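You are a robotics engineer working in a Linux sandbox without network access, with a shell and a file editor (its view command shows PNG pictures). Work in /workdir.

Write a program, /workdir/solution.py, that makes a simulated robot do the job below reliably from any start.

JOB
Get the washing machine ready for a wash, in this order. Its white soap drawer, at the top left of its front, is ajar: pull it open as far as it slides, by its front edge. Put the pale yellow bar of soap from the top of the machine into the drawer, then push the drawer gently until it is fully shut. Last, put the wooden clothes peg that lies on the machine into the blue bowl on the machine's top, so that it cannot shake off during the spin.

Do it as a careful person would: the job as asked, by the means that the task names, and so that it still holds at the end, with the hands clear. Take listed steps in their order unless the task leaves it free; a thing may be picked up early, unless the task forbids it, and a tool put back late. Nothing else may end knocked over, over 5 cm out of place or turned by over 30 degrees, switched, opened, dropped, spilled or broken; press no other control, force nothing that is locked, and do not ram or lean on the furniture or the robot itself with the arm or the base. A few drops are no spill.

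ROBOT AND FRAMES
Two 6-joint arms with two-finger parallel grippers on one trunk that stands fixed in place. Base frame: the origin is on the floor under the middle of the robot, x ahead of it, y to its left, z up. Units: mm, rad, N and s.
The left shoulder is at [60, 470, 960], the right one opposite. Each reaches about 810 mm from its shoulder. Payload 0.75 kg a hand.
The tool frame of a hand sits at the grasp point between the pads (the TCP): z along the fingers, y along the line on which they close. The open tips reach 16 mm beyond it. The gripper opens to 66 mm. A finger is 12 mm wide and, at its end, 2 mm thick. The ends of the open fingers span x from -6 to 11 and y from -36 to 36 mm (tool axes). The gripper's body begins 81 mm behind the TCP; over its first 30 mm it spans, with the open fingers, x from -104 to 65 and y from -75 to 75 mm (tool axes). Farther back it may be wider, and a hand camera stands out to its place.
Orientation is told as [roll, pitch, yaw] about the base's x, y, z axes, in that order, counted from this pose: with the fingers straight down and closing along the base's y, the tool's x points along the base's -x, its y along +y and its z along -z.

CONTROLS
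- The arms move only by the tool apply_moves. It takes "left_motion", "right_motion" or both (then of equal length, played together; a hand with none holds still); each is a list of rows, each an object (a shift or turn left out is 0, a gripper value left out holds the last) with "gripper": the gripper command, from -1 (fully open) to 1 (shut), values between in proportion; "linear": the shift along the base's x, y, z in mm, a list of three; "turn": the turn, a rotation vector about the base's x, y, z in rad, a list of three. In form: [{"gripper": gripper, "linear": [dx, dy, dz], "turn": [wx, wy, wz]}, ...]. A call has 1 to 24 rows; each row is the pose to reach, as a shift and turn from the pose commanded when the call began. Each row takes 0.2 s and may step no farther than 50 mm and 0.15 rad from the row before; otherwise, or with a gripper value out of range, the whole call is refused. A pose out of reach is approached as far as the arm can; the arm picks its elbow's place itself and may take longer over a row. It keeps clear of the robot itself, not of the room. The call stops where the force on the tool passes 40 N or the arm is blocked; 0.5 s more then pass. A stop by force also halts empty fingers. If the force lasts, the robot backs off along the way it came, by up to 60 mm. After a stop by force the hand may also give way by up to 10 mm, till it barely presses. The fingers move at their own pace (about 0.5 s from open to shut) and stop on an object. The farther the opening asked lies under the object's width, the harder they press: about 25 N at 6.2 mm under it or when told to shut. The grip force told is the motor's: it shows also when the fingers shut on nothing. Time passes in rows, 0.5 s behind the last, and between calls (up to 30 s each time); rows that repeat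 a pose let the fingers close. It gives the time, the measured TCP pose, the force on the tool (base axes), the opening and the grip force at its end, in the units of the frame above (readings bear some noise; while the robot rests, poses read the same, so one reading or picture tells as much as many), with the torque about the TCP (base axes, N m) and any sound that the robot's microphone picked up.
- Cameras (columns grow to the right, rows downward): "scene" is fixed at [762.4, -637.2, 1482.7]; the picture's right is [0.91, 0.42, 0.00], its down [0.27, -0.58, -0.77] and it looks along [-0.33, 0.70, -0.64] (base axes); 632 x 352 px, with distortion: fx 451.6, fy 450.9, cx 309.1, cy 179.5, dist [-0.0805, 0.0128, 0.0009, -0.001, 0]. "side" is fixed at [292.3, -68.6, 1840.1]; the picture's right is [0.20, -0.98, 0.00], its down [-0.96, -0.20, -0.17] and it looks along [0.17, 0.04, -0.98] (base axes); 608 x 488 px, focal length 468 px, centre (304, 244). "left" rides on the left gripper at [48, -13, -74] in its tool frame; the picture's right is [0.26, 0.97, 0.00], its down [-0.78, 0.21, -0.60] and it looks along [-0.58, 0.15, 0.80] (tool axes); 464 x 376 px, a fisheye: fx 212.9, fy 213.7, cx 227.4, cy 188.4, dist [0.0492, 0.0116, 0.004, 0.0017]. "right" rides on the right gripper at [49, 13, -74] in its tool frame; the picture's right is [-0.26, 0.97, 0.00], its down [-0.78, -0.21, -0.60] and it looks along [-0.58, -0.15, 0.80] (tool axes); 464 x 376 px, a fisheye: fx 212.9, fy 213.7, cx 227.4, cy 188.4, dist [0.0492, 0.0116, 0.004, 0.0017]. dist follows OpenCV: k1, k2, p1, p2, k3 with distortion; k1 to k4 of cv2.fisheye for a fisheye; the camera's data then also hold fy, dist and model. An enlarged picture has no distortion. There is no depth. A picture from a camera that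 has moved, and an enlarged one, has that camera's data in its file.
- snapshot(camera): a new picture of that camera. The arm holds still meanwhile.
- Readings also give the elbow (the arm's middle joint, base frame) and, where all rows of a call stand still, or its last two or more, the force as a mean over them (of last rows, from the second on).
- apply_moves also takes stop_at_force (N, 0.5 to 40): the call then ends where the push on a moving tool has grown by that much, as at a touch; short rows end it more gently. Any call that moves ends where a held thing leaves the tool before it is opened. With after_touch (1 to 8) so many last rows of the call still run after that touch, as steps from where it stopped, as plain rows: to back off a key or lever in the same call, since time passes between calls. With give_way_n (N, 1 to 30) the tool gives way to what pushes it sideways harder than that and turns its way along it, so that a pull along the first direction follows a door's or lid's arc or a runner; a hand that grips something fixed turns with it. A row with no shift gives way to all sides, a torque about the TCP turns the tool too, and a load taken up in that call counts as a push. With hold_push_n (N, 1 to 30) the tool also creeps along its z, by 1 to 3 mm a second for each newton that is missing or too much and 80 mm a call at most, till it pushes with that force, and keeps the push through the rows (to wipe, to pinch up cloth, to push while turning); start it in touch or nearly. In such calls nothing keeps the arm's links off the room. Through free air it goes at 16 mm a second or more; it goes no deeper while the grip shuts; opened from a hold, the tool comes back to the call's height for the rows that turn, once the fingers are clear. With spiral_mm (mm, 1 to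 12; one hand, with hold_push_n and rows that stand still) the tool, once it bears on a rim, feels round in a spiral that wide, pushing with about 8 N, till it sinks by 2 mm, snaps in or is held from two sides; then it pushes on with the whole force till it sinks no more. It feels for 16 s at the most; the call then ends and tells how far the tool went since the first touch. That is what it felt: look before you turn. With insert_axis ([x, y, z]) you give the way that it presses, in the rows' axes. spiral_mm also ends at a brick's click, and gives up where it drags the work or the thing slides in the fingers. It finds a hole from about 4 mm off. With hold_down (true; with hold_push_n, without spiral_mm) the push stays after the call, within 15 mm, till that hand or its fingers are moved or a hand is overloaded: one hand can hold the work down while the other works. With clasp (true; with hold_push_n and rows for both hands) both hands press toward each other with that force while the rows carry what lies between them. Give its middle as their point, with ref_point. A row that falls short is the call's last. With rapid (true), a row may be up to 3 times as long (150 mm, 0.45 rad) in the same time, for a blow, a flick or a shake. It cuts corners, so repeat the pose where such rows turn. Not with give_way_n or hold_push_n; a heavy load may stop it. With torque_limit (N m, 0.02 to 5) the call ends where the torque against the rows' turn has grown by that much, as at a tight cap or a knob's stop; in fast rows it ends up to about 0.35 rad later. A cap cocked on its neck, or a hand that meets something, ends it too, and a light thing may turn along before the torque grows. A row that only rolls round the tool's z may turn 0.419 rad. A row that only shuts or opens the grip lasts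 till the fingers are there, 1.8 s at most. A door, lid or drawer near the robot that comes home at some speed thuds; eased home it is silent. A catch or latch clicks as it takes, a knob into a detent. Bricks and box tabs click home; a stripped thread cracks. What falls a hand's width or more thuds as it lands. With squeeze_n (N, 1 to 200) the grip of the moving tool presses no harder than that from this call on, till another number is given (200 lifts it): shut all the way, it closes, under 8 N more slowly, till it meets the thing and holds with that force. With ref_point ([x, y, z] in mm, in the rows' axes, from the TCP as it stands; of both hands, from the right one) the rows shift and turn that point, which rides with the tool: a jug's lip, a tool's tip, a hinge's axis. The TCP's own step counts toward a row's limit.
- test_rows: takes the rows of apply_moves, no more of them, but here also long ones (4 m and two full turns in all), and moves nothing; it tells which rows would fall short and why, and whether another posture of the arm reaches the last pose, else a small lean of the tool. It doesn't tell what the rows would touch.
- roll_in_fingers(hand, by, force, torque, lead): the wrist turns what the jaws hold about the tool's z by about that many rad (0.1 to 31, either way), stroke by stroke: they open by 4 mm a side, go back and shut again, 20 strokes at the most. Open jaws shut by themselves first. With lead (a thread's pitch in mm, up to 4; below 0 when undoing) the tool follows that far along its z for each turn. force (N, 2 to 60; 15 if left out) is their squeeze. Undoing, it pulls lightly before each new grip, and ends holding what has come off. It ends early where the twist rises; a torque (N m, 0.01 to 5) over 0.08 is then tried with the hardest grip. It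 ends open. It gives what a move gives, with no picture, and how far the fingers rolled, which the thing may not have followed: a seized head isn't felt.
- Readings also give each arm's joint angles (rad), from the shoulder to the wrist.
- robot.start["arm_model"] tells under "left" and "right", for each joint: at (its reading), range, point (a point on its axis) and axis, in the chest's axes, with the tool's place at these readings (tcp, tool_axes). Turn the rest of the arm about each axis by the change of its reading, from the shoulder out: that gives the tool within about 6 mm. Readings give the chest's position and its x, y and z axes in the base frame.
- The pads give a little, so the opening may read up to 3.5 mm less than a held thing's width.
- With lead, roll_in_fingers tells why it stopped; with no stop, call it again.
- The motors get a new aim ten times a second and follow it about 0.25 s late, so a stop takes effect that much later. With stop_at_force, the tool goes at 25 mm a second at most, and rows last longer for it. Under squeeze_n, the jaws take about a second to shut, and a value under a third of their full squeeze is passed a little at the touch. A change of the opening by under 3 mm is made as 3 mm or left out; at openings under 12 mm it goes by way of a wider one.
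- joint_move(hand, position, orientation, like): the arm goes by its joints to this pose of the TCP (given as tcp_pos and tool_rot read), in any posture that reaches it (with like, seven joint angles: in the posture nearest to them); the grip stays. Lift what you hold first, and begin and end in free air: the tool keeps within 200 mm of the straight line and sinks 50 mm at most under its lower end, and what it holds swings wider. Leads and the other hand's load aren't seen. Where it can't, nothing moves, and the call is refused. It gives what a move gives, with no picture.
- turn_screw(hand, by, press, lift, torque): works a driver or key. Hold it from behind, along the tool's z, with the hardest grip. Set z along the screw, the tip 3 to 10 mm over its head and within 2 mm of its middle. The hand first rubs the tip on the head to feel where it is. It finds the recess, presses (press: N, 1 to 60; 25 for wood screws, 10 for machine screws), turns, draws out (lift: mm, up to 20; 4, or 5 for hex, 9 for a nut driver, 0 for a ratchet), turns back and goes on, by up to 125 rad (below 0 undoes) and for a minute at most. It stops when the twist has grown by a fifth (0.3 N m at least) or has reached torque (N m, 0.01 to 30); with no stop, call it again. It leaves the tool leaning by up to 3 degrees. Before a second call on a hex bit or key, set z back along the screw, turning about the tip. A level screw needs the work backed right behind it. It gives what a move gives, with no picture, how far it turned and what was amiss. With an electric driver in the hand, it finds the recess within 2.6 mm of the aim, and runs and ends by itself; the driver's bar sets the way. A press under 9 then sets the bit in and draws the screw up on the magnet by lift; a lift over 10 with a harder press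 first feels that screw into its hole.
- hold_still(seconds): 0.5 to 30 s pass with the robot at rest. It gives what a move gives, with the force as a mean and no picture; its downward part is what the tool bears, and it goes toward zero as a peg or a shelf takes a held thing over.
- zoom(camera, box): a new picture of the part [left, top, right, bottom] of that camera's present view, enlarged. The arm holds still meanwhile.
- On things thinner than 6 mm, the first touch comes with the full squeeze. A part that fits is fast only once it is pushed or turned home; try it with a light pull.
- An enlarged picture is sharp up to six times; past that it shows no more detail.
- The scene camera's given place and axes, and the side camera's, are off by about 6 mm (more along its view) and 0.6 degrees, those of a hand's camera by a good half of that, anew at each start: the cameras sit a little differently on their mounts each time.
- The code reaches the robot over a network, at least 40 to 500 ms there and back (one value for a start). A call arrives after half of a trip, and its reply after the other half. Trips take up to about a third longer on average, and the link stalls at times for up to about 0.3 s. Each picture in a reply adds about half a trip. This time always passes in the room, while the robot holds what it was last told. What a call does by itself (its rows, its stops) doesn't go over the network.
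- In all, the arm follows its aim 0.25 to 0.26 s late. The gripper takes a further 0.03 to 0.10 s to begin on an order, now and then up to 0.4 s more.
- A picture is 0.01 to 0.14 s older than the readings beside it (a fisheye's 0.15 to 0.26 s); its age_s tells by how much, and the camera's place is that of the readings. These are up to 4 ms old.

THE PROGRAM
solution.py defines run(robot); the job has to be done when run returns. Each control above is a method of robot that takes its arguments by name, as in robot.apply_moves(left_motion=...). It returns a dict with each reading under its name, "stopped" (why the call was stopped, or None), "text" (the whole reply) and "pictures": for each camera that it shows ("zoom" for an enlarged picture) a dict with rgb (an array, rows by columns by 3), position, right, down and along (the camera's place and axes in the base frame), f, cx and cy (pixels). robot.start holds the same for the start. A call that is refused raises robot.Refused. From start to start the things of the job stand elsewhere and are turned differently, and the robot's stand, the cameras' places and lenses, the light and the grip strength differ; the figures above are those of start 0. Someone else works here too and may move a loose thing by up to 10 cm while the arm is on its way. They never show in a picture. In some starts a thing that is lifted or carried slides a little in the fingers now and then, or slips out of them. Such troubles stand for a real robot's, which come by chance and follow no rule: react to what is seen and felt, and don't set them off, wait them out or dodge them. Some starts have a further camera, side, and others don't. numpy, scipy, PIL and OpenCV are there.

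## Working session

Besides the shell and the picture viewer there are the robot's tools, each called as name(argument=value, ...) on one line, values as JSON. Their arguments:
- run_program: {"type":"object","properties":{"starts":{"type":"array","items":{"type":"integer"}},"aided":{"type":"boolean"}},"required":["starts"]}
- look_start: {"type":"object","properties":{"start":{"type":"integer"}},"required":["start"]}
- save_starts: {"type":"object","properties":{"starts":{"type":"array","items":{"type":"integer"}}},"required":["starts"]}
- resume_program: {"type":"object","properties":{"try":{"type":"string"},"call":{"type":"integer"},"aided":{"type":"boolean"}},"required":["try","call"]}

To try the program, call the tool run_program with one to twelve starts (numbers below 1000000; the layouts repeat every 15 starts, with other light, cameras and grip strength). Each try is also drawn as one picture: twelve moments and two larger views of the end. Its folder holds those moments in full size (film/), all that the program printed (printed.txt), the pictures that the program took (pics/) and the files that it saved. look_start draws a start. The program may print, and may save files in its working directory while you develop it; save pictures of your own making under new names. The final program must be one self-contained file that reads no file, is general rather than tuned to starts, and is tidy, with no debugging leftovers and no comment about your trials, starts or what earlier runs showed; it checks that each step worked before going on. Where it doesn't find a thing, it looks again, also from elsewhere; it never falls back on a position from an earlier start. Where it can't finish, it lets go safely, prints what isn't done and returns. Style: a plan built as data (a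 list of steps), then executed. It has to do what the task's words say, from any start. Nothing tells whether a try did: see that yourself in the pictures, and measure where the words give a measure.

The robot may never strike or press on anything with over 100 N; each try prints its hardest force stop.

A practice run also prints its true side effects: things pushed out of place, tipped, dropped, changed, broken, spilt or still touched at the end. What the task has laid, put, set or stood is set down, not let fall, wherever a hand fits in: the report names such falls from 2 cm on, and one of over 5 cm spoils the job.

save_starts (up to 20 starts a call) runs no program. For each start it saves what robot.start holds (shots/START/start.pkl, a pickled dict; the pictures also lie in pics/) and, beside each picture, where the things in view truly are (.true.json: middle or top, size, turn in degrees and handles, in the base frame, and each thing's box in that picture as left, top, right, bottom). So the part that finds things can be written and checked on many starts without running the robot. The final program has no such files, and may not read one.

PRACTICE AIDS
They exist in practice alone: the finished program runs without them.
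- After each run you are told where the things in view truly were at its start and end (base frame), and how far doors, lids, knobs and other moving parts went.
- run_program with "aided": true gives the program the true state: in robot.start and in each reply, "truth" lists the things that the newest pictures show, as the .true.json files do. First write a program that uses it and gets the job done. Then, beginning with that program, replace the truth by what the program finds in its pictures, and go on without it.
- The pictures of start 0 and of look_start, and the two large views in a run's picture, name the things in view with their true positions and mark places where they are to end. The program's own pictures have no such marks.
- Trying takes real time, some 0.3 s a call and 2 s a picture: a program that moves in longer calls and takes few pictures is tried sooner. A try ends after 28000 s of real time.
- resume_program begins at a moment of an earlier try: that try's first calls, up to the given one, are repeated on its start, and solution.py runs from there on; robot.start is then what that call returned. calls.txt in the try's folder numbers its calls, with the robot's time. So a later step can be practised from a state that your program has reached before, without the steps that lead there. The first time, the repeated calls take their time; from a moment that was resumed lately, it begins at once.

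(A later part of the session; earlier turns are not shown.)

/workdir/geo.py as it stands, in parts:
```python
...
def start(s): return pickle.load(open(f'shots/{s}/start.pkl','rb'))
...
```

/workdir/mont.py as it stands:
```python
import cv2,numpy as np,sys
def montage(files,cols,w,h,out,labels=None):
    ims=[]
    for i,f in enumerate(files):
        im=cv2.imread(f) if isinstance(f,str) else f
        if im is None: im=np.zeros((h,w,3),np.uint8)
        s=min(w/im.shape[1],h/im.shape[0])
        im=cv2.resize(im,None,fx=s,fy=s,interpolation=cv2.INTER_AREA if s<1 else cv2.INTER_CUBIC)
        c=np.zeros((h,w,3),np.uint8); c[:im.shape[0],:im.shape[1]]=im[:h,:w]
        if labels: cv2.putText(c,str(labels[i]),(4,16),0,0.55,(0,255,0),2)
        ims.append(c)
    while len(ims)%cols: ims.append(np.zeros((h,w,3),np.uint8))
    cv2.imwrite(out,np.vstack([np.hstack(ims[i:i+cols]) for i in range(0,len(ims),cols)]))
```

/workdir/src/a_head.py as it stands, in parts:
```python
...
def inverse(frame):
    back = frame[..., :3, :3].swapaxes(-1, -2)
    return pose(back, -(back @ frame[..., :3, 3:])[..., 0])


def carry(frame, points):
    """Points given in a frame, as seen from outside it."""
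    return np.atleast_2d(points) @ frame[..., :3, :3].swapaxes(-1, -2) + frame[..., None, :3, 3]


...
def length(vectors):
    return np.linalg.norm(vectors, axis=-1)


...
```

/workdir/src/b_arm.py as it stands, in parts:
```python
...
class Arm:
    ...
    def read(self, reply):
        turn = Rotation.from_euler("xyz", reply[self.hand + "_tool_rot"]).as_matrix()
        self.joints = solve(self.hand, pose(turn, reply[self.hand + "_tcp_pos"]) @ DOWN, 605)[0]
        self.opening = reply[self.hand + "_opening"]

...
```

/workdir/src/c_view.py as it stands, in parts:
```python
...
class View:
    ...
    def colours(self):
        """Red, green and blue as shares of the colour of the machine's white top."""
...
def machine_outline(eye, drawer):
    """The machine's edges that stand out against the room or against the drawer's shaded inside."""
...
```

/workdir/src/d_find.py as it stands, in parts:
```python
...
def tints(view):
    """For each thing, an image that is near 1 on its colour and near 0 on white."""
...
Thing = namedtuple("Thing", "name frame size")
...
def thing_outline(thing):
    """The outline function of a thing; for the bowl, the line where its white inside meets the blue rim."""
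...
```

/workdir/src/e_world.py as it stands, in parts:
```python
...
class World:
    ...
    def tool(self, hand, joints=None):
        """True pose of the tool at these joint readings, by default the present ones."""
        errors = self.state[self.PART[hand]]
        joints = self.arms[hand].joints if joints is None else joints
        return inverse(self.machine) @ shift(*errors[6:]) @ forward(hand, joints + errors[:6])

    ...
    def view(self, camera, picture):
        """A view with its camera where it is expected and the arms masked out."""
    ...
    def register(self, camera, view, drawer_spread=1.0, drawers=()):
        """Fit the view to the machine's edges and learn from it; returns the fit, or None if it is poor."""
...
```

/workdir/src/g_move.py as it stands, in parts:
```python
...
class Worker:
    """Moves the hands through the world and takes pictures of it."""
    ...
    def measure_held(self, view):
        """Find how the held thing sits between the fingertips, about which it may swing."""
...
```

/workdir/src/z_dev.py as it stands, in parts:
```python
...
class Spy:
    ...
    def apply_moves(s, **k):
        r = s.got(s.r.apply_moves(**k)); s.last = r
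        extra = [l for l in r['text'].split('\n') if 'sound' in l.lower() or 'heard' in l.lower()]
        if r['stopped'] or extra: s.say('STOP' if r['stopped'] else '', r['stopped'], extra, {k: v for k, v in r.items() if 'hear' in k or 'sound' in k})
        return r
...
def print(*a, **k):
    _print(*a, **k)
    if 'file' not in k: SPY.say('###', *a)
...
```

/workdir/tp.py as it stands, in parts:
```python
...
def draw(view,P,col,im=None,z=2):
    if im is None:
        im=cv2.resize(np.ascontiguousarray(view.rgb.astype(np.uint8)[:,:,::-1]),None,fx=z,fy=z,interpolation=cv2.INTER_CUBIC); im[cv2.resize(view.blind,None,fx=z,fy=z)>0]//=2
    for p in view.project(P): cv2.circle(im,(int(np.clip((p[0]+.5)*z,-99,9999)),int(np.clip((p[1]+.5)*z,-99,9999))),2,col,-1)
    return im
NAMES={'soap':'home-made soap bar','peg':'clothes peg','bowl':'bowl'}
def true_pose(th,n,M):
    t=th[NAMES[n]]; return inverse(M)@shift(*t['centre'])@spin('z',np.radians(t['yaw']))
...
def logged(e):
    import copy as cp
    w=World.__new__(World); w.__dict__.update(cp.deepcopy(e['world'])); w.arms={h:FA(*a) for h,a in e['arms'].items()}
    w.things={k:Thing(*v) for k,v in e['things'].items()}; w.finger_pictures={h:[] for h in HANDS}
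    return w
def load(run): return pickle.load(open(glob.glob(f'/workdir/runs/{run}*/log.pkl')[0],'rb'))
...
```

```bash
cd /workdir; ./dv 014_start0 85 125; sed -n 85,125p runs/014_start0/calls.txt | cut -c1-220
```

```text
[85] grip 66.0 -> 66.0
[86] glide l [-110.7 -76.5 880.2] miss [-1.1 1.9 -3.1] F [0.3 0.3 -8.7]
[87] look left 108/128 sl 27/31 ch [-0.3 -0.5 0.2] [0. -0. -0.1] d 199.0/200.0
[87] spot soap 1 [-109.6, -71.9, 756.2]), S, 'err [-1.6 -0.4 -1.8] 0 tilt 0')
[87] ### done: put the soap into the drawer
[88] travel left [-228.3 -107. 935.5] y-0.00 l0.55 r0.00 miss [0.6 -1.1 0.6] span 462
[89] look left 124/136 sl 68/69 ch [-2. -1.7 -1.2] [-0.6 0.8 -0.4] d 198.8/200.0
[90] grip 0 -> 0.0
[91] travel left [-228.1 -107. 905.5] y-0.00 l0.55 r0.00 miss [-0.2 0.3 0.9] span 453
[92] glide l [-228.1 -107. 883.1] miss [0.7 0.3 0.2] F [1. -2.2 5.5]
[93] glide l [-228.1 -107. 861.6] miss [1.1 -0.1 -0.7] F [-0.1 -3.9 5.2]
[94] glide l [-228.1 -107. 840.] miss [0.6 0.6 -0.6] F [0.6 -2.7 5.8]
[95] glide l [-228.1 -107. 818.5] miss [-0.3 0.7 -0.6] F [0.2 -3. 5.6]
[97] glide l [-26.3 -107. 818.5] miss [1.2 2.2 0.] T F [-15.1 18.4 3.3]
[98] glide l [-22.3 -107. 818.5] miss [1.9 2.2 -0.] T F [-15.3 17.8 3.6]
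[99] glide l [-18.3 -107. 818.5] miss [1.9 2.1 0.1] T F [-15.8 17.8 3.4]
[100] glide l [-14.3 -107. 818.5] miss [2.3 2.2 0.] T F [-17.3 19.2 3.9]
[101] glide l [-10.3 -107. 818.5] miss [5.6 3.2 0.9] T F [-22.8 21.8 5.7]
[102] glide l [-6.3 -107. 818.5] miss [8.8 4.7 2.1] T F [-27.5 25.4 7.]
[103] STOP  4 (left hand): the force on the tool passed its limit at 40 N (the readings are from after the stop); the commanded pose is now the measur
[103] glide l [-2.3 -107. 818.5] miss [14.2 8.4 3.1] T F [-1.2 -0.3 -0.2]
[104] glide l [-14.5 -115.4 815.4] miss [1.6 2.2 -3.] T F [-19.3 19.3 -2.]
[105] glide l [-41.1 -117.6 838.4] miss [-4.6 2.4 -15.9] F [14.7 -18.2 -5.3]
[106] glide l [-36.5 -120. 924.3] miss [0.2 1.9 -3.2] F [0.2 -0.2 -9.1]
[107] grip 66.0 -> 65.8
[108] travel left [13.2 -53.9 940.2] y-1.60 l0.60 r0.00 miss [-2.4 -2.5 -0.4] span 561
[109] look left 66/67 sl 14/15 ch [-1.5 2.3 -3.8] [1.2 0. -0.3] d 3.9/3.7
[109] ### done: push the drawer shut
[109] PICK peg right cost 6.1 turn 0 y0.00 l0.75 r0.00 [-14. 0. -1.7]
[110] travel left [-226.9 190.1 1164.1] y-0.75 l0.60 r0.00 miss [1.3 -0. 0.1] span 406
[111] travel right [36.8 -320.9 918.7] y1.37 l0.75 r0.00 miss [1.1 -0.4 0.7] span 519
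[112] look right 42/50 sl 17/19 ch [-6.2 0.2 0.1] [-0.3 -0. 0.4] d 0.3/3.7
[112] spot peg 1 [51.4, -255.1, 854.9]), , 'err [-1.6 -4.6 -0.1] -1 tilt 0')
[113] grip 34 -> 34.0
[114] glide r [40.7 -299.2 892.3] miss [-1.9 0.6 0.9] F [4.7 1.2 6.2]
[115] look right 44/47 sl 19/22 ch [0.9 -1.1 0.7] [-0. 0.1 0.1] d 0.8/3.7
[115] spot peg 1 [50.4, -252.8, 854.4]), , 'err [-2.6 -2.3 -0.6] -1 tilt 0')
[116] glide r [42.3 -285.7 879.4] miss [-0.8 1. 0.3] F [-20.4 -10.9 2.2]
[117] glide r [45.1 -274.5 862.9] miss [-1.4 1. -3.8] T F [-19.3 -11.2 6.5]
[118] grip 0 -> 11.2
[119] glide r [46.7 -274.4 896.3] miss [0. -1.7 -1.3] F [8. 3.1 -7.5]
[120] look right 39/39 sl 22/22 ch [1.1 -1.1 0.9] [0.2 0.4 -0.3] d 1.6/3.7
[120] held y0.00 l0.75 r0.00 [-14. 0. -1.7] err [-3.9 -1.4 -1.6] -1 tilt 0
[120] REST True [162.9 -262.2 887.3] tilt 0 y0.70 l0.75 r-0.00
[121] STOP  5 (right hand): the held thing left the tool; the commanded pose is now the measured one [] {}
[121] ### put the peg into the bowl: the peg slipped out of the fingers
[122] glide r [44. -271.7 945.3] miss [-0.3 1.2 0.9] F [2.3 1.2 -0.4]
[123] grip 66.0 -> 66.0
[124] look scene 26/29 sl 0/0 ch [0. -0. -0.] [-0. -0. 0.] d 1.6/3.7
[125] look right 57/60 sl 18/20 ch [-0.5 1. -0.2] [-0.1 -0.4 0.2] d 1.3/3.7
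85 168.2 s apply_moves
86 171.2 s apply_moves
87 171.4 s snapshot
88 177.3 s apply_moves
89 177.6 s snapshot
90 179.4 s apply_moves
91 181.1 s apply_moves
92 182.9 s apply_moves
93 184.7 s apply_moves
94 186.5 s apply_moves
95 188.3 s apply_moves
96 193.8 s apply_moves
97 195.2 s apply_moves
98 196.8 s apply_moves
99 198.5 s apply_moves
100 200.1 s apply_moves
101 201.7 s apply_moves
102 203.3 s apply_moves
103 204.9 s apply_moves
104 206.3 s apply_moves
105 208.5 s apply_moves
106 210.9 s apply_moves
107 212.5 s apply_moves
108 217.9 s apply_moves
109 218.2 s snapshot
110 223.7 s apply_moves
111 227.9 s apply_moves
112 228.1 s snapshot
113 229.9 s apply_moves
114 232.1 s apply_moves
115 232.4 s snapshot
116 234.5 s apply_moves
117 236.7 s apply_moves
118 238.1 s apply_moves
119 239.8 s apply_moves
120 240.1 s snapshot
121 242.7 s apply_moves
122 244.0 s apply_moves
123 245.7 s apply_moves
124 246.0 s snapshot
125 246.4 s snapshot
```

```bash
cd /workdir; cat > solution.py <<'EOF'
import numpy as np
def run(robot):
    print(robot.start["text"][:1500])
    for push in (10, 18, 26):
        try:
            r = robot.apply_moves(left_motion=[{}]*8, hold_push_n=push, insert_axis=[1,0,0])
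            print(push, r["text"][:1500]); print([k for k in r])
        except robot.Refused as e:
            print("refused", e)
EOF
```

```text
(no output)
```

resume_program(try="014_start0", call=100, aided=true)

```text
start 0: the program ran to its end; ended at 205 s after 3 calls; force stops 2, the hardest at 40 N; side effects: none; picture: runs/015_start0/film.png
truly, at the start (base frame, mm): washing machine soap drawer middle [557.0, 56.0, 770.0], slid to 40.0 (shut 0.0, open 200.0); home-made soap bar middle [643.0, 101.0, 867.0], turned -54.0 degrees; clothes peg middle [569.0, -83.0, 855.0], turned 77.0 degrees; bowl middle [694.0, -84.0, 877.0], turned -35.0 degrees; washing machine program dial middle [506.0, -125.0, 776.0], turned to -0.0 degrees (shut 0.0, open 315.0)
truly, at the end (base frame, mm): washing machine soap drawer middle [597.0, 56.0, 770.0], slid to -0.0 (shut 0.0, open 200.0); home-made soap bar middle [610.0, 96.0, 758.0], turned 90.0 degrees; clothes peg middle [569.0, -83.0, 855.0], turned 77.0 degrees; bowl middle [694.0, -84.0, 877.0], turned -35.0 degrees; washing machine program dial middle [506.0, -125.0, 776.0], turned to -0.0 degrees (shut 0.0, open 315.0); washing machine power button middle [514.0, -280.0, 760.0], slid to -0.0 (shut 0.0, open 2.0); iron middle [900.0, 29.0, 926.0], turned -90.0 degrees; iron heat dial middle [900.0, 14.0, 929.0], turned to 0.0 degrees (shut 0.0, open 270.0); washing machine door middle [513.0, -132.0, 442.0], turned to 0.0 degrees (shut 0.0, open 130.0); washing machine start button middle [514.0, -385.0, 760.0], slid to -0.0 (shut 0.0, open 2.0)
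truly, parts that move: washing machine soap drawer slides from 0 (shut) to 200 (open) mm: 40 at the start, -0 to 200 on the way, -0 at the end; washing machine program dial turns from 0 (shut) to 315 (open) degrees: -0 at the start, -0 to -0 on the way, -0 at the end; iron heat dial turns from 0 (shut) to 270 (open) degrees: 0 at the start, 0 to 0 on the way, 0 at the end; washing machine door turns from 0 (shut) to 130 (open) degrees: 0 at the start, 0 to 0 on the way, 0 at the end; washing machine start button slides from 0 (shut) to 2 (open) mm: -0 at the start, -0 to -0 on the way, -0 at the end; washing machine power button slides from 0 (shut) to 2 (open) mm: -0 at the start, -0 to -0 on the way, -0 at the end
ight_grasp_force: 0.1
right_joint angles: [0.26, -0.649, 0.0, 1.913, 0.26, 1.326, -0.475]
right_elbow: [-69.8, -504.9, 1235.0]
left joints allow a turn about the tool's z of: [4.014, -1.92]
chest position: [0.1, -0.2, 959.9]
chest axes: [[1.0, 0.0, 0.0], [0.0, 1.0, 0.0], [0.0, 0.0, 1.0]]
heard: click
stops so far: 1, the hardest at 40 N
stopped in row 3 (left hand): the force on the tool passed its limit at 40 N (the readings are from after the stop); the commanded pose is now the measured one
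['stopped', 'text', 't', 'left_tcp_pos', 'left_tool_rot', 'left_force', 'left_mean force', 'left_torque', 'left_opening', 'left_grasp_force', 'left_joint angles', 'left_elbow', 'right_tcp_pos', 'right_tool_rot', 'right_force', 'right_mean force', 'right_torque', 'right_opening', 'right_grasp_force', 'right_joint angles', 'right_elbow', "left joints allow a turn about the tool's z of", 'chest position', 'chest axes', 'heard', 'stops so far', 'stopped in row 3 (left hand)', 'truth', 'pictures']
26 t: 205.4
left_tcp_pos: [506.7, 38.1, 822.9]
left_tool_rot: [0.117, -0.545, -0.155]
left_force: [8.2, -13.1, 0.8]
left_mean force: [-15.68, 15.84, 1.5]
left_torque: [0.29, 0.27, 0.23]
left_opening: 0.0
left_grasp_force: 0.1
left_joint angles: [0.909, 0.916, 0.0, 1.004, -0.56, 0.967, 1.051]
left_elbow: [228.0, 254.0, 1095.0]
right_tcp_pos: [293.3, -356.3, 1161.9]
right_tool_rot: [-0.023, -0.609, 0.75]
right_force: [0.1, 0.2, -0.1]
right_mean force: [0.08, 0.65, -0.25]
right_torque: [0.01, 0.02, 0.01]
right_opening: 66.0
right_grasp_force: 0.1
right_joint angles: [0.26, -0.649, 0.0, 1.913, 0.26, 1.326, -0.475]
right_elbow: [-69.8, -504.9, 1235.0]
left joints allow a turn about the tool's z of: [4.014, -1.92]
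chest position: [0.1, -0.2, 959.9]
chest axes: [[1.0, 0.0, 0.0], [0.0, 1.0, 0.0], [0.0, 0.0, 1.0]]
stops so far: 2, the hardest at 40 N
stopped in row 4 (left hand): the force on the tool passed its limit at 40 N (the readings are from after the stop); the commanded pose is now the measured one
['stopped', 'text', 't', 'left_tcp_pos', 'left_tool_rot', 'left_force', 'left_mean force', 'left_torque', 'left_opening', 'left_grasp_force', 'left_joint angles', 'left_elbow', 'right_tcp_pos', 'right_tool_rot', 'right_force', 'right_mean force', 'right_torque', 'right_opening', 'right_grasp_force', 'right_joint angles', 'right_elbow', "left joints allow a turn about the tool's z of", 'chest position', 'chest axes', 'stops so far', 'stopped in row 4 (left hand)', 'truth', 'pictures']
```

```bash
cd /workdir; grep -E "^(10|18|26|t:|left_tcp|left_force|left_mean|heard|stopped|left_tool)" runs/015_start0/printed.txt
```

```text
t: 200.1
left_tcp_pos: [502.7, 48.6, 826.7]
left_tool_rot: [0.11, -0.586, -0.145]
left_force: [-17.8, 19.0, 2.4]
10 t: 202.4
left_tcp_pos: [504.2, 46.2, 824.3]
left_tool_rot: [0.113, -0.574, -0.148]
left_force: [-21.5, 17.8, 6.6]
left_mean force: [-23.89, 21.63, 5.86]
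18 t: 203.8
left_tcp_pos: [506.6, 42.0, 823.0]
left_tool_rot: [0.111, -0.567, -0.154]
left_force: [4.5, -6.4, -0.7]
left_mean force: [-26.43, 22.19, 6.78]
heard: click
stopped in row 3 (left hand): the force on the tool passed its limit at 40 N (the readings are from after the stop); the commanded pose is now the measured one
26 t: 205.4
left_tcp_pos: [506.7, 38.1, 822.9]
left_tool_rot: [0.117, -0.545, -0.155]
left_force: [8.2, -13.1, 0.8]
left_mean force: [-15.68, 15.84, 1.5]
stopped in row 4 (left hand): the force on the tool passed its limit at 40 N (the readings are from after the stop); the commanded pose is now the measured one
```

```bash
cd /workdir; cat > solution.py <<'EOF'
import numpy as np
from scipy.spatial.transform import Rotation
def run(robot):
    r = robot.start
    def show(r): print(r["left_tcp_pos"], r["left_tool_rot"], r["left_force"], r["left_torque"], r["left_joint angles"], r.get("heard"), r["stopped"] and 'STOP')
    show(r)
    for i in range(9):
        z = Rotation.from_euler("xyz", r["left_tool_rot"]).as_matrix() @ [0, 0, -1]
        r = robot.apply_moves(left_motion=[{"turn": [0, -0.011, 0]}, {"turn": [0, -0.022, 0]}, {"turn": [0, -0.022, 0]}], ref_point=(-200 * z).tolist())
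        show(r)
EOF
```

```text
(no output)
```

resume_program(try="014_start0", call=100, aided=true)

```text
start 0: the program ran to its end; ended at 213 s after 9 calls; force stops 0; side effects: washer drawer is still touched; picture: runs/016_start0/film.png
truly, at the start (base frame, mm): washing machine soap drawer middle [557.0, 56.0, 770.0], slid to 40.0 (shut 0.0, open 200.0); home-made soap bar middle [643.0, 101.0, 867.0], turned -54.0 degrees; clothes peg middle [569.0, -83.0, 855.0], turned 77.0 degrees; bowl middle [694.0, -84.0, 877.0], turned -35.0 degrees; washing machine program dial middle [506.0, -125.0, 776.0], turned to -0.0 degrees (shut 0.0, open 315.0)
truly, at the end (base frame, mm): washing machine soap drawer middle [597.0, 56.0, 770.0], slid to -0.0 (shut 0.0, open 200.0); clothes peg middle [569.0, -83.0, 855.0], turned 77.0 degrees; bowl middle [694.0, -84.0, 877.0], turned -35.0 degrees; washing machine program dial middle [506.0, -125.0, 776.0], turned to -0.0 degrees (shut 0.0, open 315.0); washing machine power button middle [514.0, -280.0, 760.0], slid to -0.0 (shut 0.0, open 2.0); iron middle [900.0, 29.0, 926.0], turned -90.0 degrees; iron heat dial middle [900.0, 14.0, 929.0], turned to 0.0 degrees (shut 0.0, open 270.0); washing machine door middle [513.0, -132.0, 442.0], turned to 0.0 degrees (shut 0.0, open 130.0); washing machine start button middle [514.0, -385.0, 760.0], slid to -0.0 (shut 0.0, open 2.0)
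truly, parts that move: washing machine soap drawer slides from 0 (shut) to 200 (open) mm: 40 at the start, -0 to 40 on the way, -0 at the end; washing machine program dial turns from 0 (shut) to 315 (open) degrees: -0 at the start, -0 to -0 on the way, -0 at the end; washing machine power button slides from 0 (shut) to 2 (open) mm: -0 at the start, -0 to -0 on the way, -0 at the end; iron heat dial turns from 0 (shut) to 270 (open) degrees: 0 at the start, 0 to 0 on the way, 0 at the end; washing machine door turns from 0 (shut) to 130 (open) degrees: 0 at the start, 0 to 0 on the way, 0 at the end; washing machine start button slides from 0 (shut) to 2 (open) mm: -0 at the start, -0 to -0 on the way, -0 at the end
[502.7, 48.6, 826.7] [0.11, -0.586, -0.145] [-17.8, 19.0, 2.4] [-0.21, -0.18, -0.2] [0.911, 0.855, 0.0, 1.127, -0.628, 0.897, 1.134] None None
[503.5, 48.6, 826.5] [0.112, -0.595, -0.141] [-17.6, 16.6, 4.9] [-0.36, 0.1, -0.16] [0.913, 0.857, 0.0, 1.126, -0.642, 0.897, 1.148] None None
[503.9, 48.2, 826.5] [0.122, -0.608, -0.147] [-19.4, 16.9, 4.3] [-0.29, 0.14, -0.1] [0.918, 0.86, 0.0, 1.124, -0.661, 0.899, 1.162] None None
[505.1, 47.6, 826.7] [0.131, -0.623, -0.15] [-18.9, 10.3, 4.7] [0.25, 0.41, 0.33] [0.922, 0.864, 0.0, 1.124, -0.686, 0.901, 1.183] None None
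[506.2, 47.2, 826.8] [0.136, -0.635, -0.152] [-24.1, 16.7, 7.1] [0.29, 0.43, 0.41] [0.923, 0.867, 0.0, 1.124, -0.705, 0.897, 1.196] click None
[506.2, 46.0, 826.6] [0.14, -0.648, -0.15] [-18.6, 3.6, 8.4] [0.62, 0.59, 0.68] [0.929, 0.871, 0.0, 1.126, -0.724, 0.897, 1.218] None None
[506.2, 45.6, 826.6] [0.145, -0.66, -0.152] [-25.9, 10.3, 9.8] [0.08, 0.5, 0.32] [0.934, 0.871, 0.0, 1.127, -0.745, 0.897, 1.237] None None
[505.9, 45.1, 826.7] [0.15, -0.675, -0.15] [-28.9, 11.6, 9.3] [0.27, 0.62, 0.53] [0.939, 0.873, 0.0, 1.131, -0.77, 0.897, 1.264] None None
[505.9, 44.7, 826.7] [0.159, -0.686, -0.157] [-36.1, 16.0, 10.2] [0.1, 0.63, 0.39] [0.942, 0.874, 0.0, 1.134, -0.785, 0.897, 1.274] None None
[505.2, 42.6, 827.1] [0.157, -0.693, -0.162] [-1.8, 0.2, -0.3] [-0.32, 0.13, -0.19] [0.946, 0.874, 0.0, 1.136, -0.796, 0.892, 1.281] None None
```

```bash
cd /workdir; grep -h -B2 -A8 "click" runs/01[34]*/dev.txt | grep -E "click|look|glide.* T" | cut -c1-150 | sed 's/  */ /g' | head -40; ./dv 014_start0 126 200
```

```text
[70 t137] glide l [ -14.3 -107. 818.5] miss [3.3 2.8 0.3] T F [-15.7 14.2 3.9]
[71 t139] glide l [ -10.3 -107. 818.5] miss [6.2 3.1 0.5] T F [-19.4 15.8 5.3]
[72 t140] None ['heard: click']
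[72 t140] glide l [ -6.3 -107. 818.5] miss [8. 3.7 1. ] T F [-23.2 17.5 6.9]
[73 t142] glide l [ -2.3 -107. 818.5] miss [11.4 4.8 1.8] T F [-29.2 20.5 9.8]
[74 t143] glide l [ 1.7 -107. 818.5] miss [16. 8. 2.4] T F [ 2. -3.6 -0.3]
[75 t146] glide l [ 5.7 -107. 818.5] miss [19.9 8.7 2.6] T F [ 0.5 -1.8 1.1]
[76 t147] glide l [ -12.2 -115.7 816. ] miss [ 1.8 1. -1.2] T F [-5.4 2.4 -1.6]
[93 t219] glide r [ -22.3 -107. 818.5] miss [0.2 1.4 1.6] T F [-11.5 -17. 3.2]
[94 t221] glide r [ -18.3 -107. 818.5] miss [0.5 1.5 1.6] T F [-12.4 -17.2 3.8]
[95 t223] None ['heard: click'] {'heard': 'click'}
[95 t223] glide r [ -14.3 -107. 818.5] miss [1. 1.6 1.4] T F [-15.1 -22.8 5.1]
[96 t224] glide r [ -13.3 -108.6 817.1] miss [ 1.5 -0.1 0. ] T F [-16.7 -22.4 7.5]
[101 t235] look right 35/43 sl 14/15 ch [-0.9 1.1 -1. ] [ 0.8 0.2 -0.2] d 0.0/-0.0
[281 t515] glide l [ -14.3 -107. 818.5] miss [ 3.5 3.4 -0.6] T F [-13.7 16.2 3.9]
[282 t516] glide l [ -10.3 -107. 818.5] miss [ 6. 4.2 -0. ] T F [-19.2 19.6 5.1]
[283 t518] None ['heard: click'] {'heard': 'click'}
[283 t518] glide l [ -6.3 -107. 818.5] miss [7.7 4.7 0.1] T F [-21.1 21.1 6.1]
[284 t519] glide l [ -12. -111.7 818.4] miss [2.1 0.6 0. ] T F [-13.2 17.7 3.9]
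[289 t530] look left 104/119 sl 18/22 ch [-0.5 2.6 -0.9] [ 0.6 -0.2 0. ] d 0.0/-0.0
[156 t347] glide l [ -10.3 -107. 818.5] miss [5.4 3.2 0.6] T F [-19.7 18.6 5. ]
[157 t348] glide l [ -6.3 -107. 818.5] miss [8.9 3.2 0.7] T F [-22.6 19.9 4.7]
[158 t350] None ['heard: click'] {'heard': 'click'}
[158 t350] glide l [ -2.3 -107. 818.5] miss [10.2 3.7 1.2] T F [-26.4 24.5 6.4]
[159 t352] glide l [ -10.5 -110.7 817.3] miss [2.3 1.3 0.3] T F [-12.2 16.6 3.9]
[164 t365] look left 101/117 sl 17/21 ch [ 0.5 3.1 -2.9] [1.2 0. 0.2] d 0.0/-0.0
[126] look left NOFIT d 1.3/3.7
[127] look side 44/50 sl 6/7 ch [-0.1 0. 0.1] [-0. 0. 0.] d 1.3/3.7
[127] spot peg 3 NOT FOUND
[128] travel right [-228.8 -518.3 1164.1] y0.74 l0.60 r0.00 miss [-0.1 -1. -17.] span 403
[129] look scene 42/46 sl 0/0 ch [0.1 -0. -0.1] [-0. -0. -0.] d 1.3/3.7
[130] look right 59/69 sl 8/10 ch [-1.2 -1.5 3.6] [0.5 -0. -0.2] d 1.3/3.7
[131] look left NOFIT d 1.3/3.7
[132] look side 45/54 sl 6/7 ch [-0.1 0. 0.1] [-0. 0. -0.] d 1.3/3.7
[132] spot peg 3 [43.8, -301.9, 855.]), , 'err [-3.2 -0.4 -0.] 1 tilt 180')
[132] PICK peg right cost 5.7 turn 0 y0.00 l0.75 r0.00 [-14. 0. -1.7]
[133] travel right [17.7 -366.8 918.7] y1.19 l0.75 r0.00 miss [-1.9 -0.1 -1.6] span 463
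[134] look right 40/54 sl 23/25 ch [-0.6 -1.3 -2.7] [-0.5 -0. 0.] d 1.3/3.7
[134] spot peg 1 [47.7, -292.6, 854.9]), , 'err [0.7 8.9 -0.1] -1 tilt 180')
[135] grip 34 -> 33.8
[136] glide r [29.4 -334.2 892.3] miss [0.2 -1.1 -1.4] F [-14.9 -7.5 2.]
[137] look right 38/44 sl 26/28 ch [-0.4 -0.2 -0.2] [0.1 0.2 -0.1] d 1.4/3.7
[137] spot peg 1 [47.7, -291. , 854.8]), , 'err [0.7 10.5 -0.2] -1 tilt 180')
[138] glide r [33.4 -322.2 880.3] miss [0.2 0.4 -0.8] F [-16.8 -7.1 1.9]
[139] glide r [38.4 -311.3 863.3] miss [-0.8 2.1 -2.4] T F [-15.9 -8.9 5.3]
[140] grip 0 -> 11.2
[141] glide r [39.9 -312.4 895.4] miss [1.1 -0.6 1.5] F [2.2 0.5 -7.9]
[142] look right 34/37 sl 28/31 ch [-0.1 -0. 0.6] [0.1 0. -0.1] d 1.4/3.7
[142] held y0.00 l0.75 r0.00 [-14. 0. -1.7] err [0.3 8.8 -3.1] -0 tilt 177
[142] REST True [162.9 -262.2 887.3] tilt 0 y0.70 l0.75 r-0.00
[143] travel right [145.9 -276.5 959.8] y0.70 l0.75 r-0.00 miss [-0.3 1. -0.1] span 587
[144] look right 25/25 sl 0/0 ch [0.6 -0. 0.5] [-0.5 -0.7 0.4] d 1.4/3.7
[144] held y0.00 l0.75 r0.00 [-14. 0. -1.7] err [3.6 7.3 -1.2] -0 tilt 177
[144] spot bowl 1 [173.9, -250.6, 876.6]), , 'err [-4.1 0.9 -0.4] 35 tilt 0')
[144] REST True [161.2 -263.3 887.3] tilt 0 y0.70 l0.75 r-0.00
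[145] STOP  5 (right hand): the force on the tool passed its limit at 40 N (the readings are from after the stop); the commanded pose is now the measu
[146] glide r [144.1 -277.6 939.6] miss [-1.7 -0.9 -14.6] F [-2.1 0.2 -8.9]
[146] ### put the peg into the bowl: the right hand met something on its way in
[147] glide r [145.9 -276.7 954.2] miss [-0.2 0. -3.8] F [15.1 9.4 -2.9]
[147] REST True [161.2 -263.3 887.3] tilt 0 y0.70 l0.75 r-0.00
[148] travel right [144.1 -277.6 959.8] y0.70 l0.75 r-0.00 miss [-2.2 -0.1 -6.7] span 585
[149] look right 28/28 sl 0/0 ch [0.1 0.1 0.2] [-0. -0.1 0.1] d 1.4/3.7
[149] held y0.00 l0.75 r0.00 [-14. 0. -1.7] err [3.5 6.2 -0.8] -1 tilt 178
[149] spot bowl 1 [173.9, -250.9, 876.7]), , 'err [-4.1 0.6 -0.3] 35 tilt 0')
[149] REST True [161.2 -263.6 887.3] tilt 0 y0.70 l0.75 r-0.00
[150] glide r [144.2 -277.9 944.2] miss [0.2 1.6 9.9] F [16.2 8.7 4.5]
[151] glide r [144.2 -277.9 922.] miss [-0.3 1.9 -4.1] F [12.3 6.2 5.3]
[152] glide r [144.2 -277.9 896.8] miss [-2.9 0.2 -15.5] T F [8.6 3. 10.1]
[152] ### put the peg into the bowl: the right hand met something on its way in
[153] glide r [147.1 -278.1 930.] miss [1.3 -4.2 -5.1] F [3.5 2.3 -8.6]
[153] REST True [161.2 -263.6 887.3] tilt 0 y0.70 l0.75 r-0.00
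[154] travel right [144.2 -277.9 959.8] y0.70 l0.75 r-0.00 miss [-1.3 1.8 -1.8] span 585
[155] look right 26/26 sl 0/0 ch [0.1 0. 0.1] [-0. -0.1 0.] d 1.4/3.7
[155] held y0.00 l0.75 r0.00 [-14. 0. -1.7] err [3.6 6.9 0.1] -0 tilt 166
[155] spot bowl 1 [173.7, -251.2, 876.5]), , 'err [-4.3 0.3 -0.5] 36 tilt 0')
[155] REST True [161. -264. 887.3] tilt 0 y0.70 l0.75 r-0.00
[156] glide r [143.9 -278.3 941.] miss [0.4 -1.6 1.1] F [8.7 4.8 5.8]
[157] glide r [143.9 -278.3 920.4] miss [-0.2 0.7 -1.8] F [6.7 4.7 6.5]
[158] glide r [143.9 -278.3 896.8] miss [-0.2 -1.2 -2.4] T F [4.8 0.7 7.2]
[159] grip 28.0 -> 28.2
[160] glide r [143.8 -276.6 968.4] miss [0.3 -0.5 -6.2] F [2.6 0.6 -6.4]
[161] grip 66.0 -> 66.0
[162] look right 28/42 sl 0/0 ch [-0. 0.2 0.1] [0.1 -0. 0.] d 1.4/3.7
[162] spot peg 1 [76. , 2. , 855.3]), , 'err [-95. 267.5 -9.7] -48 tilt 180')
[162] PICK peg left cost 9.0 turn 0 y0.00 l0.90 r0.00 [-14. 0. -1.2]
[163] travel right [-228.5 -517.9 1164.1] y0.74 l0.60 r0.00 miss [-0.5 1.5 3.4] span 404
[164] travel left [-3.2 1.8 910.5] y0.00 l0.90 r-0.00 miss [-1.8 1.7 2.1] span 439
[165] look left 63/84 sl 0/5 ch [-0.3 -0.1 -0.4] [0.5 -0. -0.5] d 1.4/3.7
[165] spot peg 1 NOT FOUND
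[166] look scene 42/46 sl 0/0 ch [0.1 -0. -0.1] [-0. -0. -0.] d 1.4/3.7
[167] look right 60/70 sl 8/10 ch [-3.3 2.1 -0.1] [0.3 0.5 0.1] d 1.4/3.7
[168] look left 64/84 sl 0/5 ch [-0.1 0.2 -0.3] [0.1 0. 0.] d 1.4/3.7
[169] look side 34/40 sl 0/0 ch [-0.1 -0. 0.] [-0. 0. -0.] d 1.4/3.7
[169] spot peg 4 [176.6, -255.8, 865.]), , 'err [5.6 9.7 0.] -1 tilt 180')
[169] ### done: put the peg into the bowl
[170] glide l [-1. 0.1 909.] miss [-0.8 0.9 -0.5] T F [-10.1 9.7 3.5]
[171] glide l [-0.2 -0.8 930.] miss [-0.9 -0.7 1.3] F [0. 0. -8.7]
[172] travel left [-226.7 190.2 1164.1] y-0.75 l0.60 r0.00 miss [1.5 0.5 1.2] span 406
```

```bash
cd /workdir; ./dv 014_start1 33 75 | head -70
```

```text
[33] travel left [157.8 -125.1 940.1] y-1.45 l0.45 r0.00 miss [-0.8 0.5 -0.2] span 539
[34] look left 65/65 sl 0/0 ch [2.6 -4.6 -5.4] [-0.1 0.3 -0.2] d 200.0/198.8
[34] spot soap 1 [165. , -156.6, 868.6]), S, 'err [1.3 1.8 1.6] 0 tilt 0')
[35] glide l [162.3 -138.3 908.9] miss [-1.1 -0.3 1.] F [-18.6 12.2 -0.5]
[36] look left 36/49 sl 0/0 ch [0.5 0.3 1.2] [-0. 0.1 -0.] d 200.0/198.8
[36] spot soap 1 [164.6, -156.2, 869.7]), S, 'err [0.9 2.3 2.7] -0 tilt 0')
[37] glide l [163.2 -145.8 893.2] miss [0.7 0.4 0.3] F [-20.8 13.4 0.9]
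[38] glide l [164.1 -152.5 879.3] miss [0.3 -0. -0.1] F [-20.3 13.6 0.1]
[39] grip 0 -> 49.3
[40] glide l [163.9 -153.4 909.5] miss [0.4 -1. 2.9] F [-0.6 1.5 -10.6]
[41] look left 31/41 sl 0/0 ch [0. -0.2 0.3] [-0.1 0. -0.] d 200.0/198.8
[41] held y0.01 l0.45 r0.02 [-0.2 0.7 -7.7] err [1.1 2.3 3.1] -1 tilt 0
[41] REST False [70. -45. 867.5] tilt 0 y-1.56 l0.45 r0.02
[42] travel left [70.4 -41.1 905.8] y-1.56 l0.45 r0.02 miss [0.9 1. 0.2] span 445
[43] look left 45/68 sl 0/3 ch [3. 0.4 0.8] [0.2 -0.3 -0.6] d 200.0/198.8
[43] held y0.00 l0.46 r0.00 [-0.4 0.1 -7.8] err [-1.6 2.2 1.6] 0 tilt 1
[43] REST False [70. -45. 867.5] tilt 0 y-1.57 l0.46 r0.00
[44] glide l [70.1 -40.8 901.7] miss [0.2 -0.3 -1.1] F [13.5 -13.9 -3.1]
[45] glide l [70.1 -40.8 889.3] miss [-0.3 -0.6 -0.7] F [3.4 -1.3 5.5]
[46] glide l [70.1 -40.8 872.7] miss [-0.6 0.7 -5.3] T F [0.5 -2. 9.6]
[47] grip 66.0 -> 66.0
[48] glide l [70.7 -41.8 917.9] miss [-0.8 1. -0.8] F [-1.2 1.2 -9.8]
[49] look left 86/103 sl 9/9 ch [2.5 0. 3.1] [0.2 0.5 -0.1] d 200.0/198.8
[49] spot soap 1 NOT FOUND
[50] look scene 64/66 sl 16/16 ch [-0. -0. 0.1] [0. 0. -0.] d 200.0/198.8
[51] look right 70/85 sl 19/21 ch [1.3 -4.2 -3.2] [-0.4 0.7 -0.8] d 199.6/198.8
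[52] look left 90/108 sl 11/11 ch [3. -2.2 -4.6] [0.1 0.1 -0.] d 199.6/198.8
[53] look side 43/52 sl 14/21 ch [-0.1 -0. -0.] [0. 0. 0.] d 199.7/198.8
[53] spot soap 4 [71.1, -47.9, 867.6]), S, 'err [-1.4 -0.5 0.6] -3 tilt 0')
[53] PICK soap left cost 0.6 turn 180 y0.00 l-0.00 r0.00 [0. 0. -8.5]
[54] travel left [70.9 -51.5 945.1] y-1.63 l-0.00 r0.00 miss [-1.2 0. -1.5] span 558
[55] look left 143/175 sl 3/8 ch [-3. 7.8 5.3] [-0.2 0.1 0.2] d 199.7/198.8
[55] spot soap 1 [68.8, -50.4, 867.1]), S, 'err [-3.7 -3. 0.1] -0 tilt 0')
[56] glide l [68.8 -54. 908.6] miss [1.6 0.5 -2.8] F [14.4 -11.7 -0.7]
[57] look left 141/178 sl 0/2 ch [-0.3 0.5 -0.8] [-0. -0.1 0.1] d 199.7/198.8
[57] spot soap 1 [69. , -50.2, 866.7]), S, 'err [-3.4 -2.8 -0.3] -0 tilt 0')
[58] glide l [69. -53.8 893.2] miss [0.2 -0.6 1.5] F [3.6 -2.7 6.]
[59] glide l [69. -53.8 874.2] miss [1. 0.9 1.4] F [3.6 -2.6 6.9]
[60] grip 0 -> 49.3
[61] glide l [67.4 -54.7 901.8] miss [1.5 -0.7 1.2] F [0.4 0.5 -11.3]
[62] look left 133/161 sl 0/1 ch [-0.3 0. -0.4] [-0.1 -0. -0.] d 199.7/198.8
[62] held y-0.03 l-0.21 r-0.02 [-3.6 1.3 -4.3] err [-4.1 -6.4 -7.] 1 tilt 0
[62] REST True [-110. -68.3 762.5] tilt 11 y-1.60 l-0.01 r-0.02
[63] travel left [-108.5 -69.3 868.5] y-1.60 l-0.01 r-0.02 miss [-0.1 -0.6 -2.5] span 570
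[64] look left NOFIT d 199.7/198.8
[64] held y-0.03 l-0.16 r-0.01 [-4.2 1.5 -4.9] err [-3.6 -9. -5.4] 1 tilt 1
[64] REST True [-110. -68.3 759.4] tilt 6 y-1.60 l-0.06 r-0.01
[65] glide l [-108.4 -69.2 868.] miss [-0.9 1.4 2.2] F [-16.5 27.7 -4.3]
[66] glide l [-108.4 -69.2 841.9] miss [-0.7 -0.2 2.6] F [-0.1 -0.8 2.8]
[67] glide l [-108.4 -69.2 817.9] miss [0.4 0.8 -8.7] F [3.9 -5. 8.5]
[67] ### put the soap into the drawer: the left hand met something on its way in
[68] glide l [-108.8 -70. 930.] miss [1.3 -1.4 5.7] F [-16.1 29.1 -7.1]
[68] REST True [-110. -68.3 759.4] tilt 6 y1.54 l-0.06 r-0.01
[71] travel left [-111.6 -67.4 864.9] y1.54 l-0.06 r-0.01 miss [-2. 0.3 1.] span 557
[72] look left 50/50 sl 31/31 ch [1.8 -0.1 3.1] [0.2 -0.3 0.1] d 200.0/198.8
[72] held y-0.01 l0.30 r-0.03 [-1.3 -0.5 -3.7] err [-4. -4.6 -4.9] 1 tilt 23
[72] REST True [-110. -68.3 765.3] tilt 17 y1.56 l-0.00 r-0.03
[73] glide l [-109.9 -67. 857.8] miss [-0.2 -0.2 0.5] F [-12.6 25.8 -2.3]
[74] glide l [-109.9 -67. 837.5] miss [1.3 -0.5 -0.8] F [2.8 -4.8 4.4]
[75] glide l [-109.9 -67. 817.7] miss [0.7 1.6 -1.5] F [6.9 -9.3 4.3]
```

```bash
cd /workdir; cat > t7.py <<'EOF'
exec(open('tp.py').read())
name=sys.argv[1]; ims=[];lab=[];E=[]
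for run in sys.argv[2:]:
    prev=None
    for e in load(run):
        if e['camera']!=e['hand']: continue
        if not e['held'] or e['held'][0]!=name: prev=None; continue
        w=logged(e); v=w.view(e['camera'],e['picture'])
        j=Worker.__new__(Worker); j.world=w; j.hand=e['hand']; j.arms=w.arms; j.held=prev or Thing(*e['held'])
        h0=j.held; j.measure_held(v); prev=j.held
        f=w.register(e['camera'],v,3)
        T=true_pose(e['truth'],name,e['M']); F=j.tool@j.held.frame
        err=(F-T)[:3,3]; tilt=np.degrees(np.arccos(min(abs(F[2,2]),1))); tt=e['truth'][NAMES[name]]['tilt']; tt=min(tt,180-tt)
        bad=length(err[:2]-[-2.5,0])>4.5 or abs(tilt-tt)>5 or f is None or h0 is j.held
        E.append([*err,tilt-tt])
        if bad:
            print(run[4:],e['n'],F[:3,3],err,f'tilt {tilt:.0f}/{tt}','fit' if f else 'NOFIT','same' if h0 is j.held else '')
            v.blind[:]=0; im=draw(v,carry(F,thing_outline(j.held)(carry(inverse(F),v.eye)[0],0)[0]),(0,0,255)); im=draw(v,machine_outline(v.eye,w.drawer)[0],(255,0,0),im)
            ims.append(im); lab.append(f"{run[9:]}:{e['n']}")
E=np.array(E); print(len(E),E.mean(0),E.std(0))
if ims: montage(ims[:6],3,520,420,'view/a.png',lab)
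EOF
python3 t7.py soap 013_start6 014_start0 014_start1 014_start3 014_start5
```

```text
start0 50 [121.4 -70.1 888.1] [-5.6 -3.6 -3.9] tilt 1/0 fit 
start0 52 [ 47.3 -44.9 891.7] [-0.7 -4.4 -8.3] tilt 10/1 fit 
start1 41 [ 163.3 -153.9  899.5] [1.1 4.5 4.5] tilt 1/0 fit 
start1 62 [ 65.2 -52.4 892.6] [-3.7 -5.7 -4.4] tilt 10/0 fit 
start1 64 [-109.7  -67.2  863.2] [-3.3 -7.8 -2.8] tilt 9/1 NOFIT 
start1 72 [-111.8  -70.7  851.1] [-3.9 -5.7 -1.9] tilt 23/23 fit 
start5 39 [ 150.6 -215.   893.8] [-13.4   4.5  -0.2] tilt 4/3 fit 
start5 41 [ 50.6 -86.8 905.8] [-5.4 -6.3  3.8] tilt 1/0 fit 
19 [-4.  -1.5 -1.5  1.7] [2.8 3.5 2.9 3.3]
```

View /workdir/view/a.png

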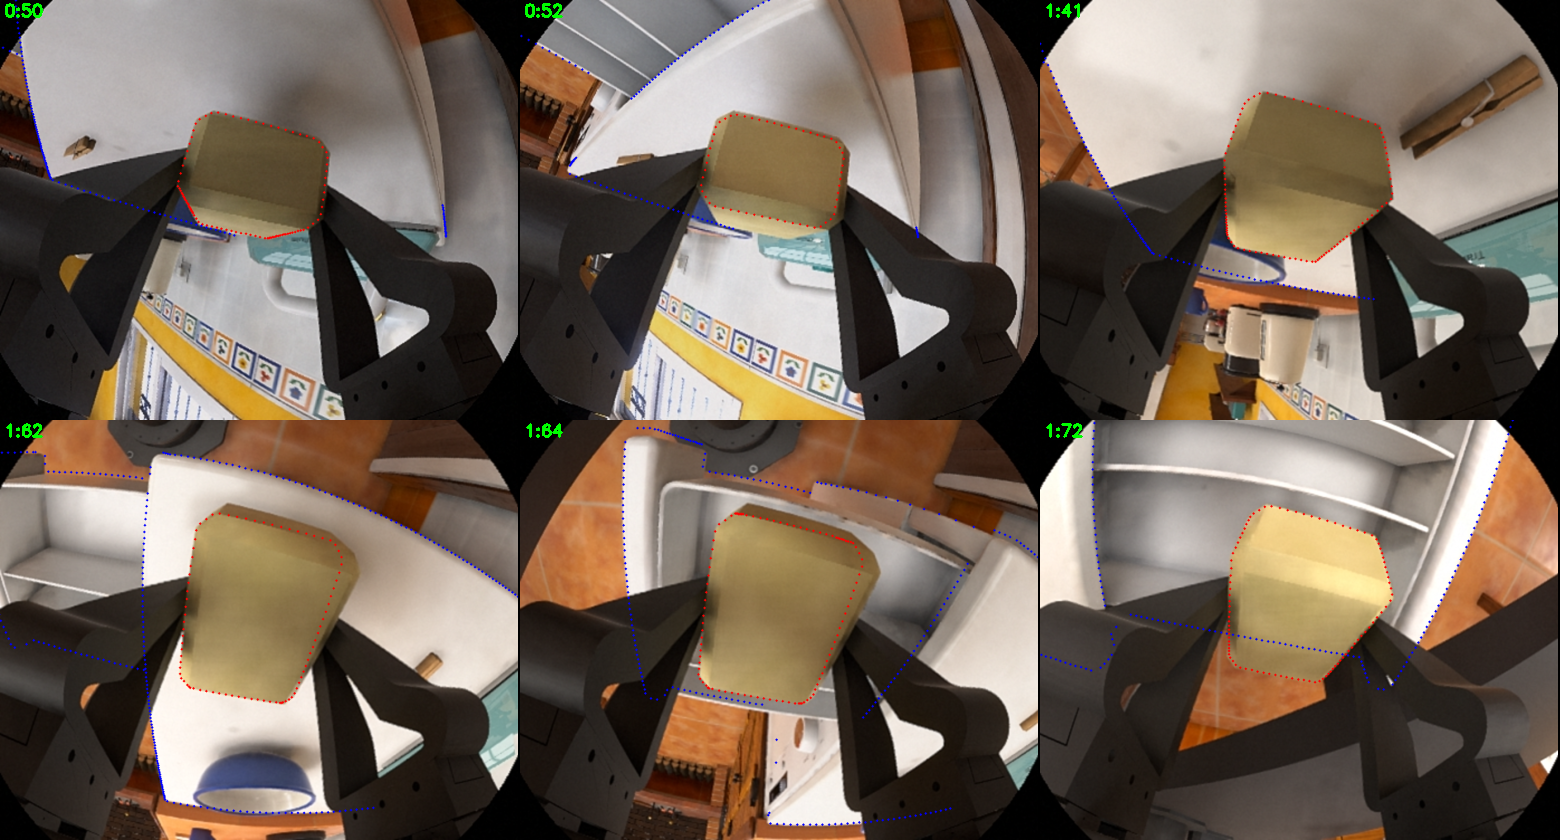

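```bash
cd /workdir; cat > t8.py <<'EOF'
exec(open('tp.py').read())
ims=[];lab=[]
for run,n in (('014_start0',52),('014_start1',62),('014_start1',64),('014_start5',39)):
    e=[e for e in load(run) if e['n']==n][0]; w=logged(e); v=w.view(e['camera'],e['picture'])
    r,g,b=v.colours()
    yellow=(2*g-r-b)/(g+.1); warm=(r-b)/(r+.1); gb=(g-b)/(g+.1); rg=(r-g)/(r+.1)
    for im,l in ((tints(v)['soap']*170,'tint'),(gb*400,'gb'),(rg*400+50,'rg'),(v.rgb[...,::-1],'rgb')):
        im=np.clip(im,0,255).astype(np.uint8)[50:290,120:360]
        ims.append(np.ascontiguousarray(im) if im.ndim==3 else cv2.cvtColor(im,cv2.COLOR_GRAY2BGR)); lab.append(f'{n} {l}')
montage(ims,8,200,200,'view/a.png',lab)
EOF
python3 t8.py
```

```text
(no output)
```

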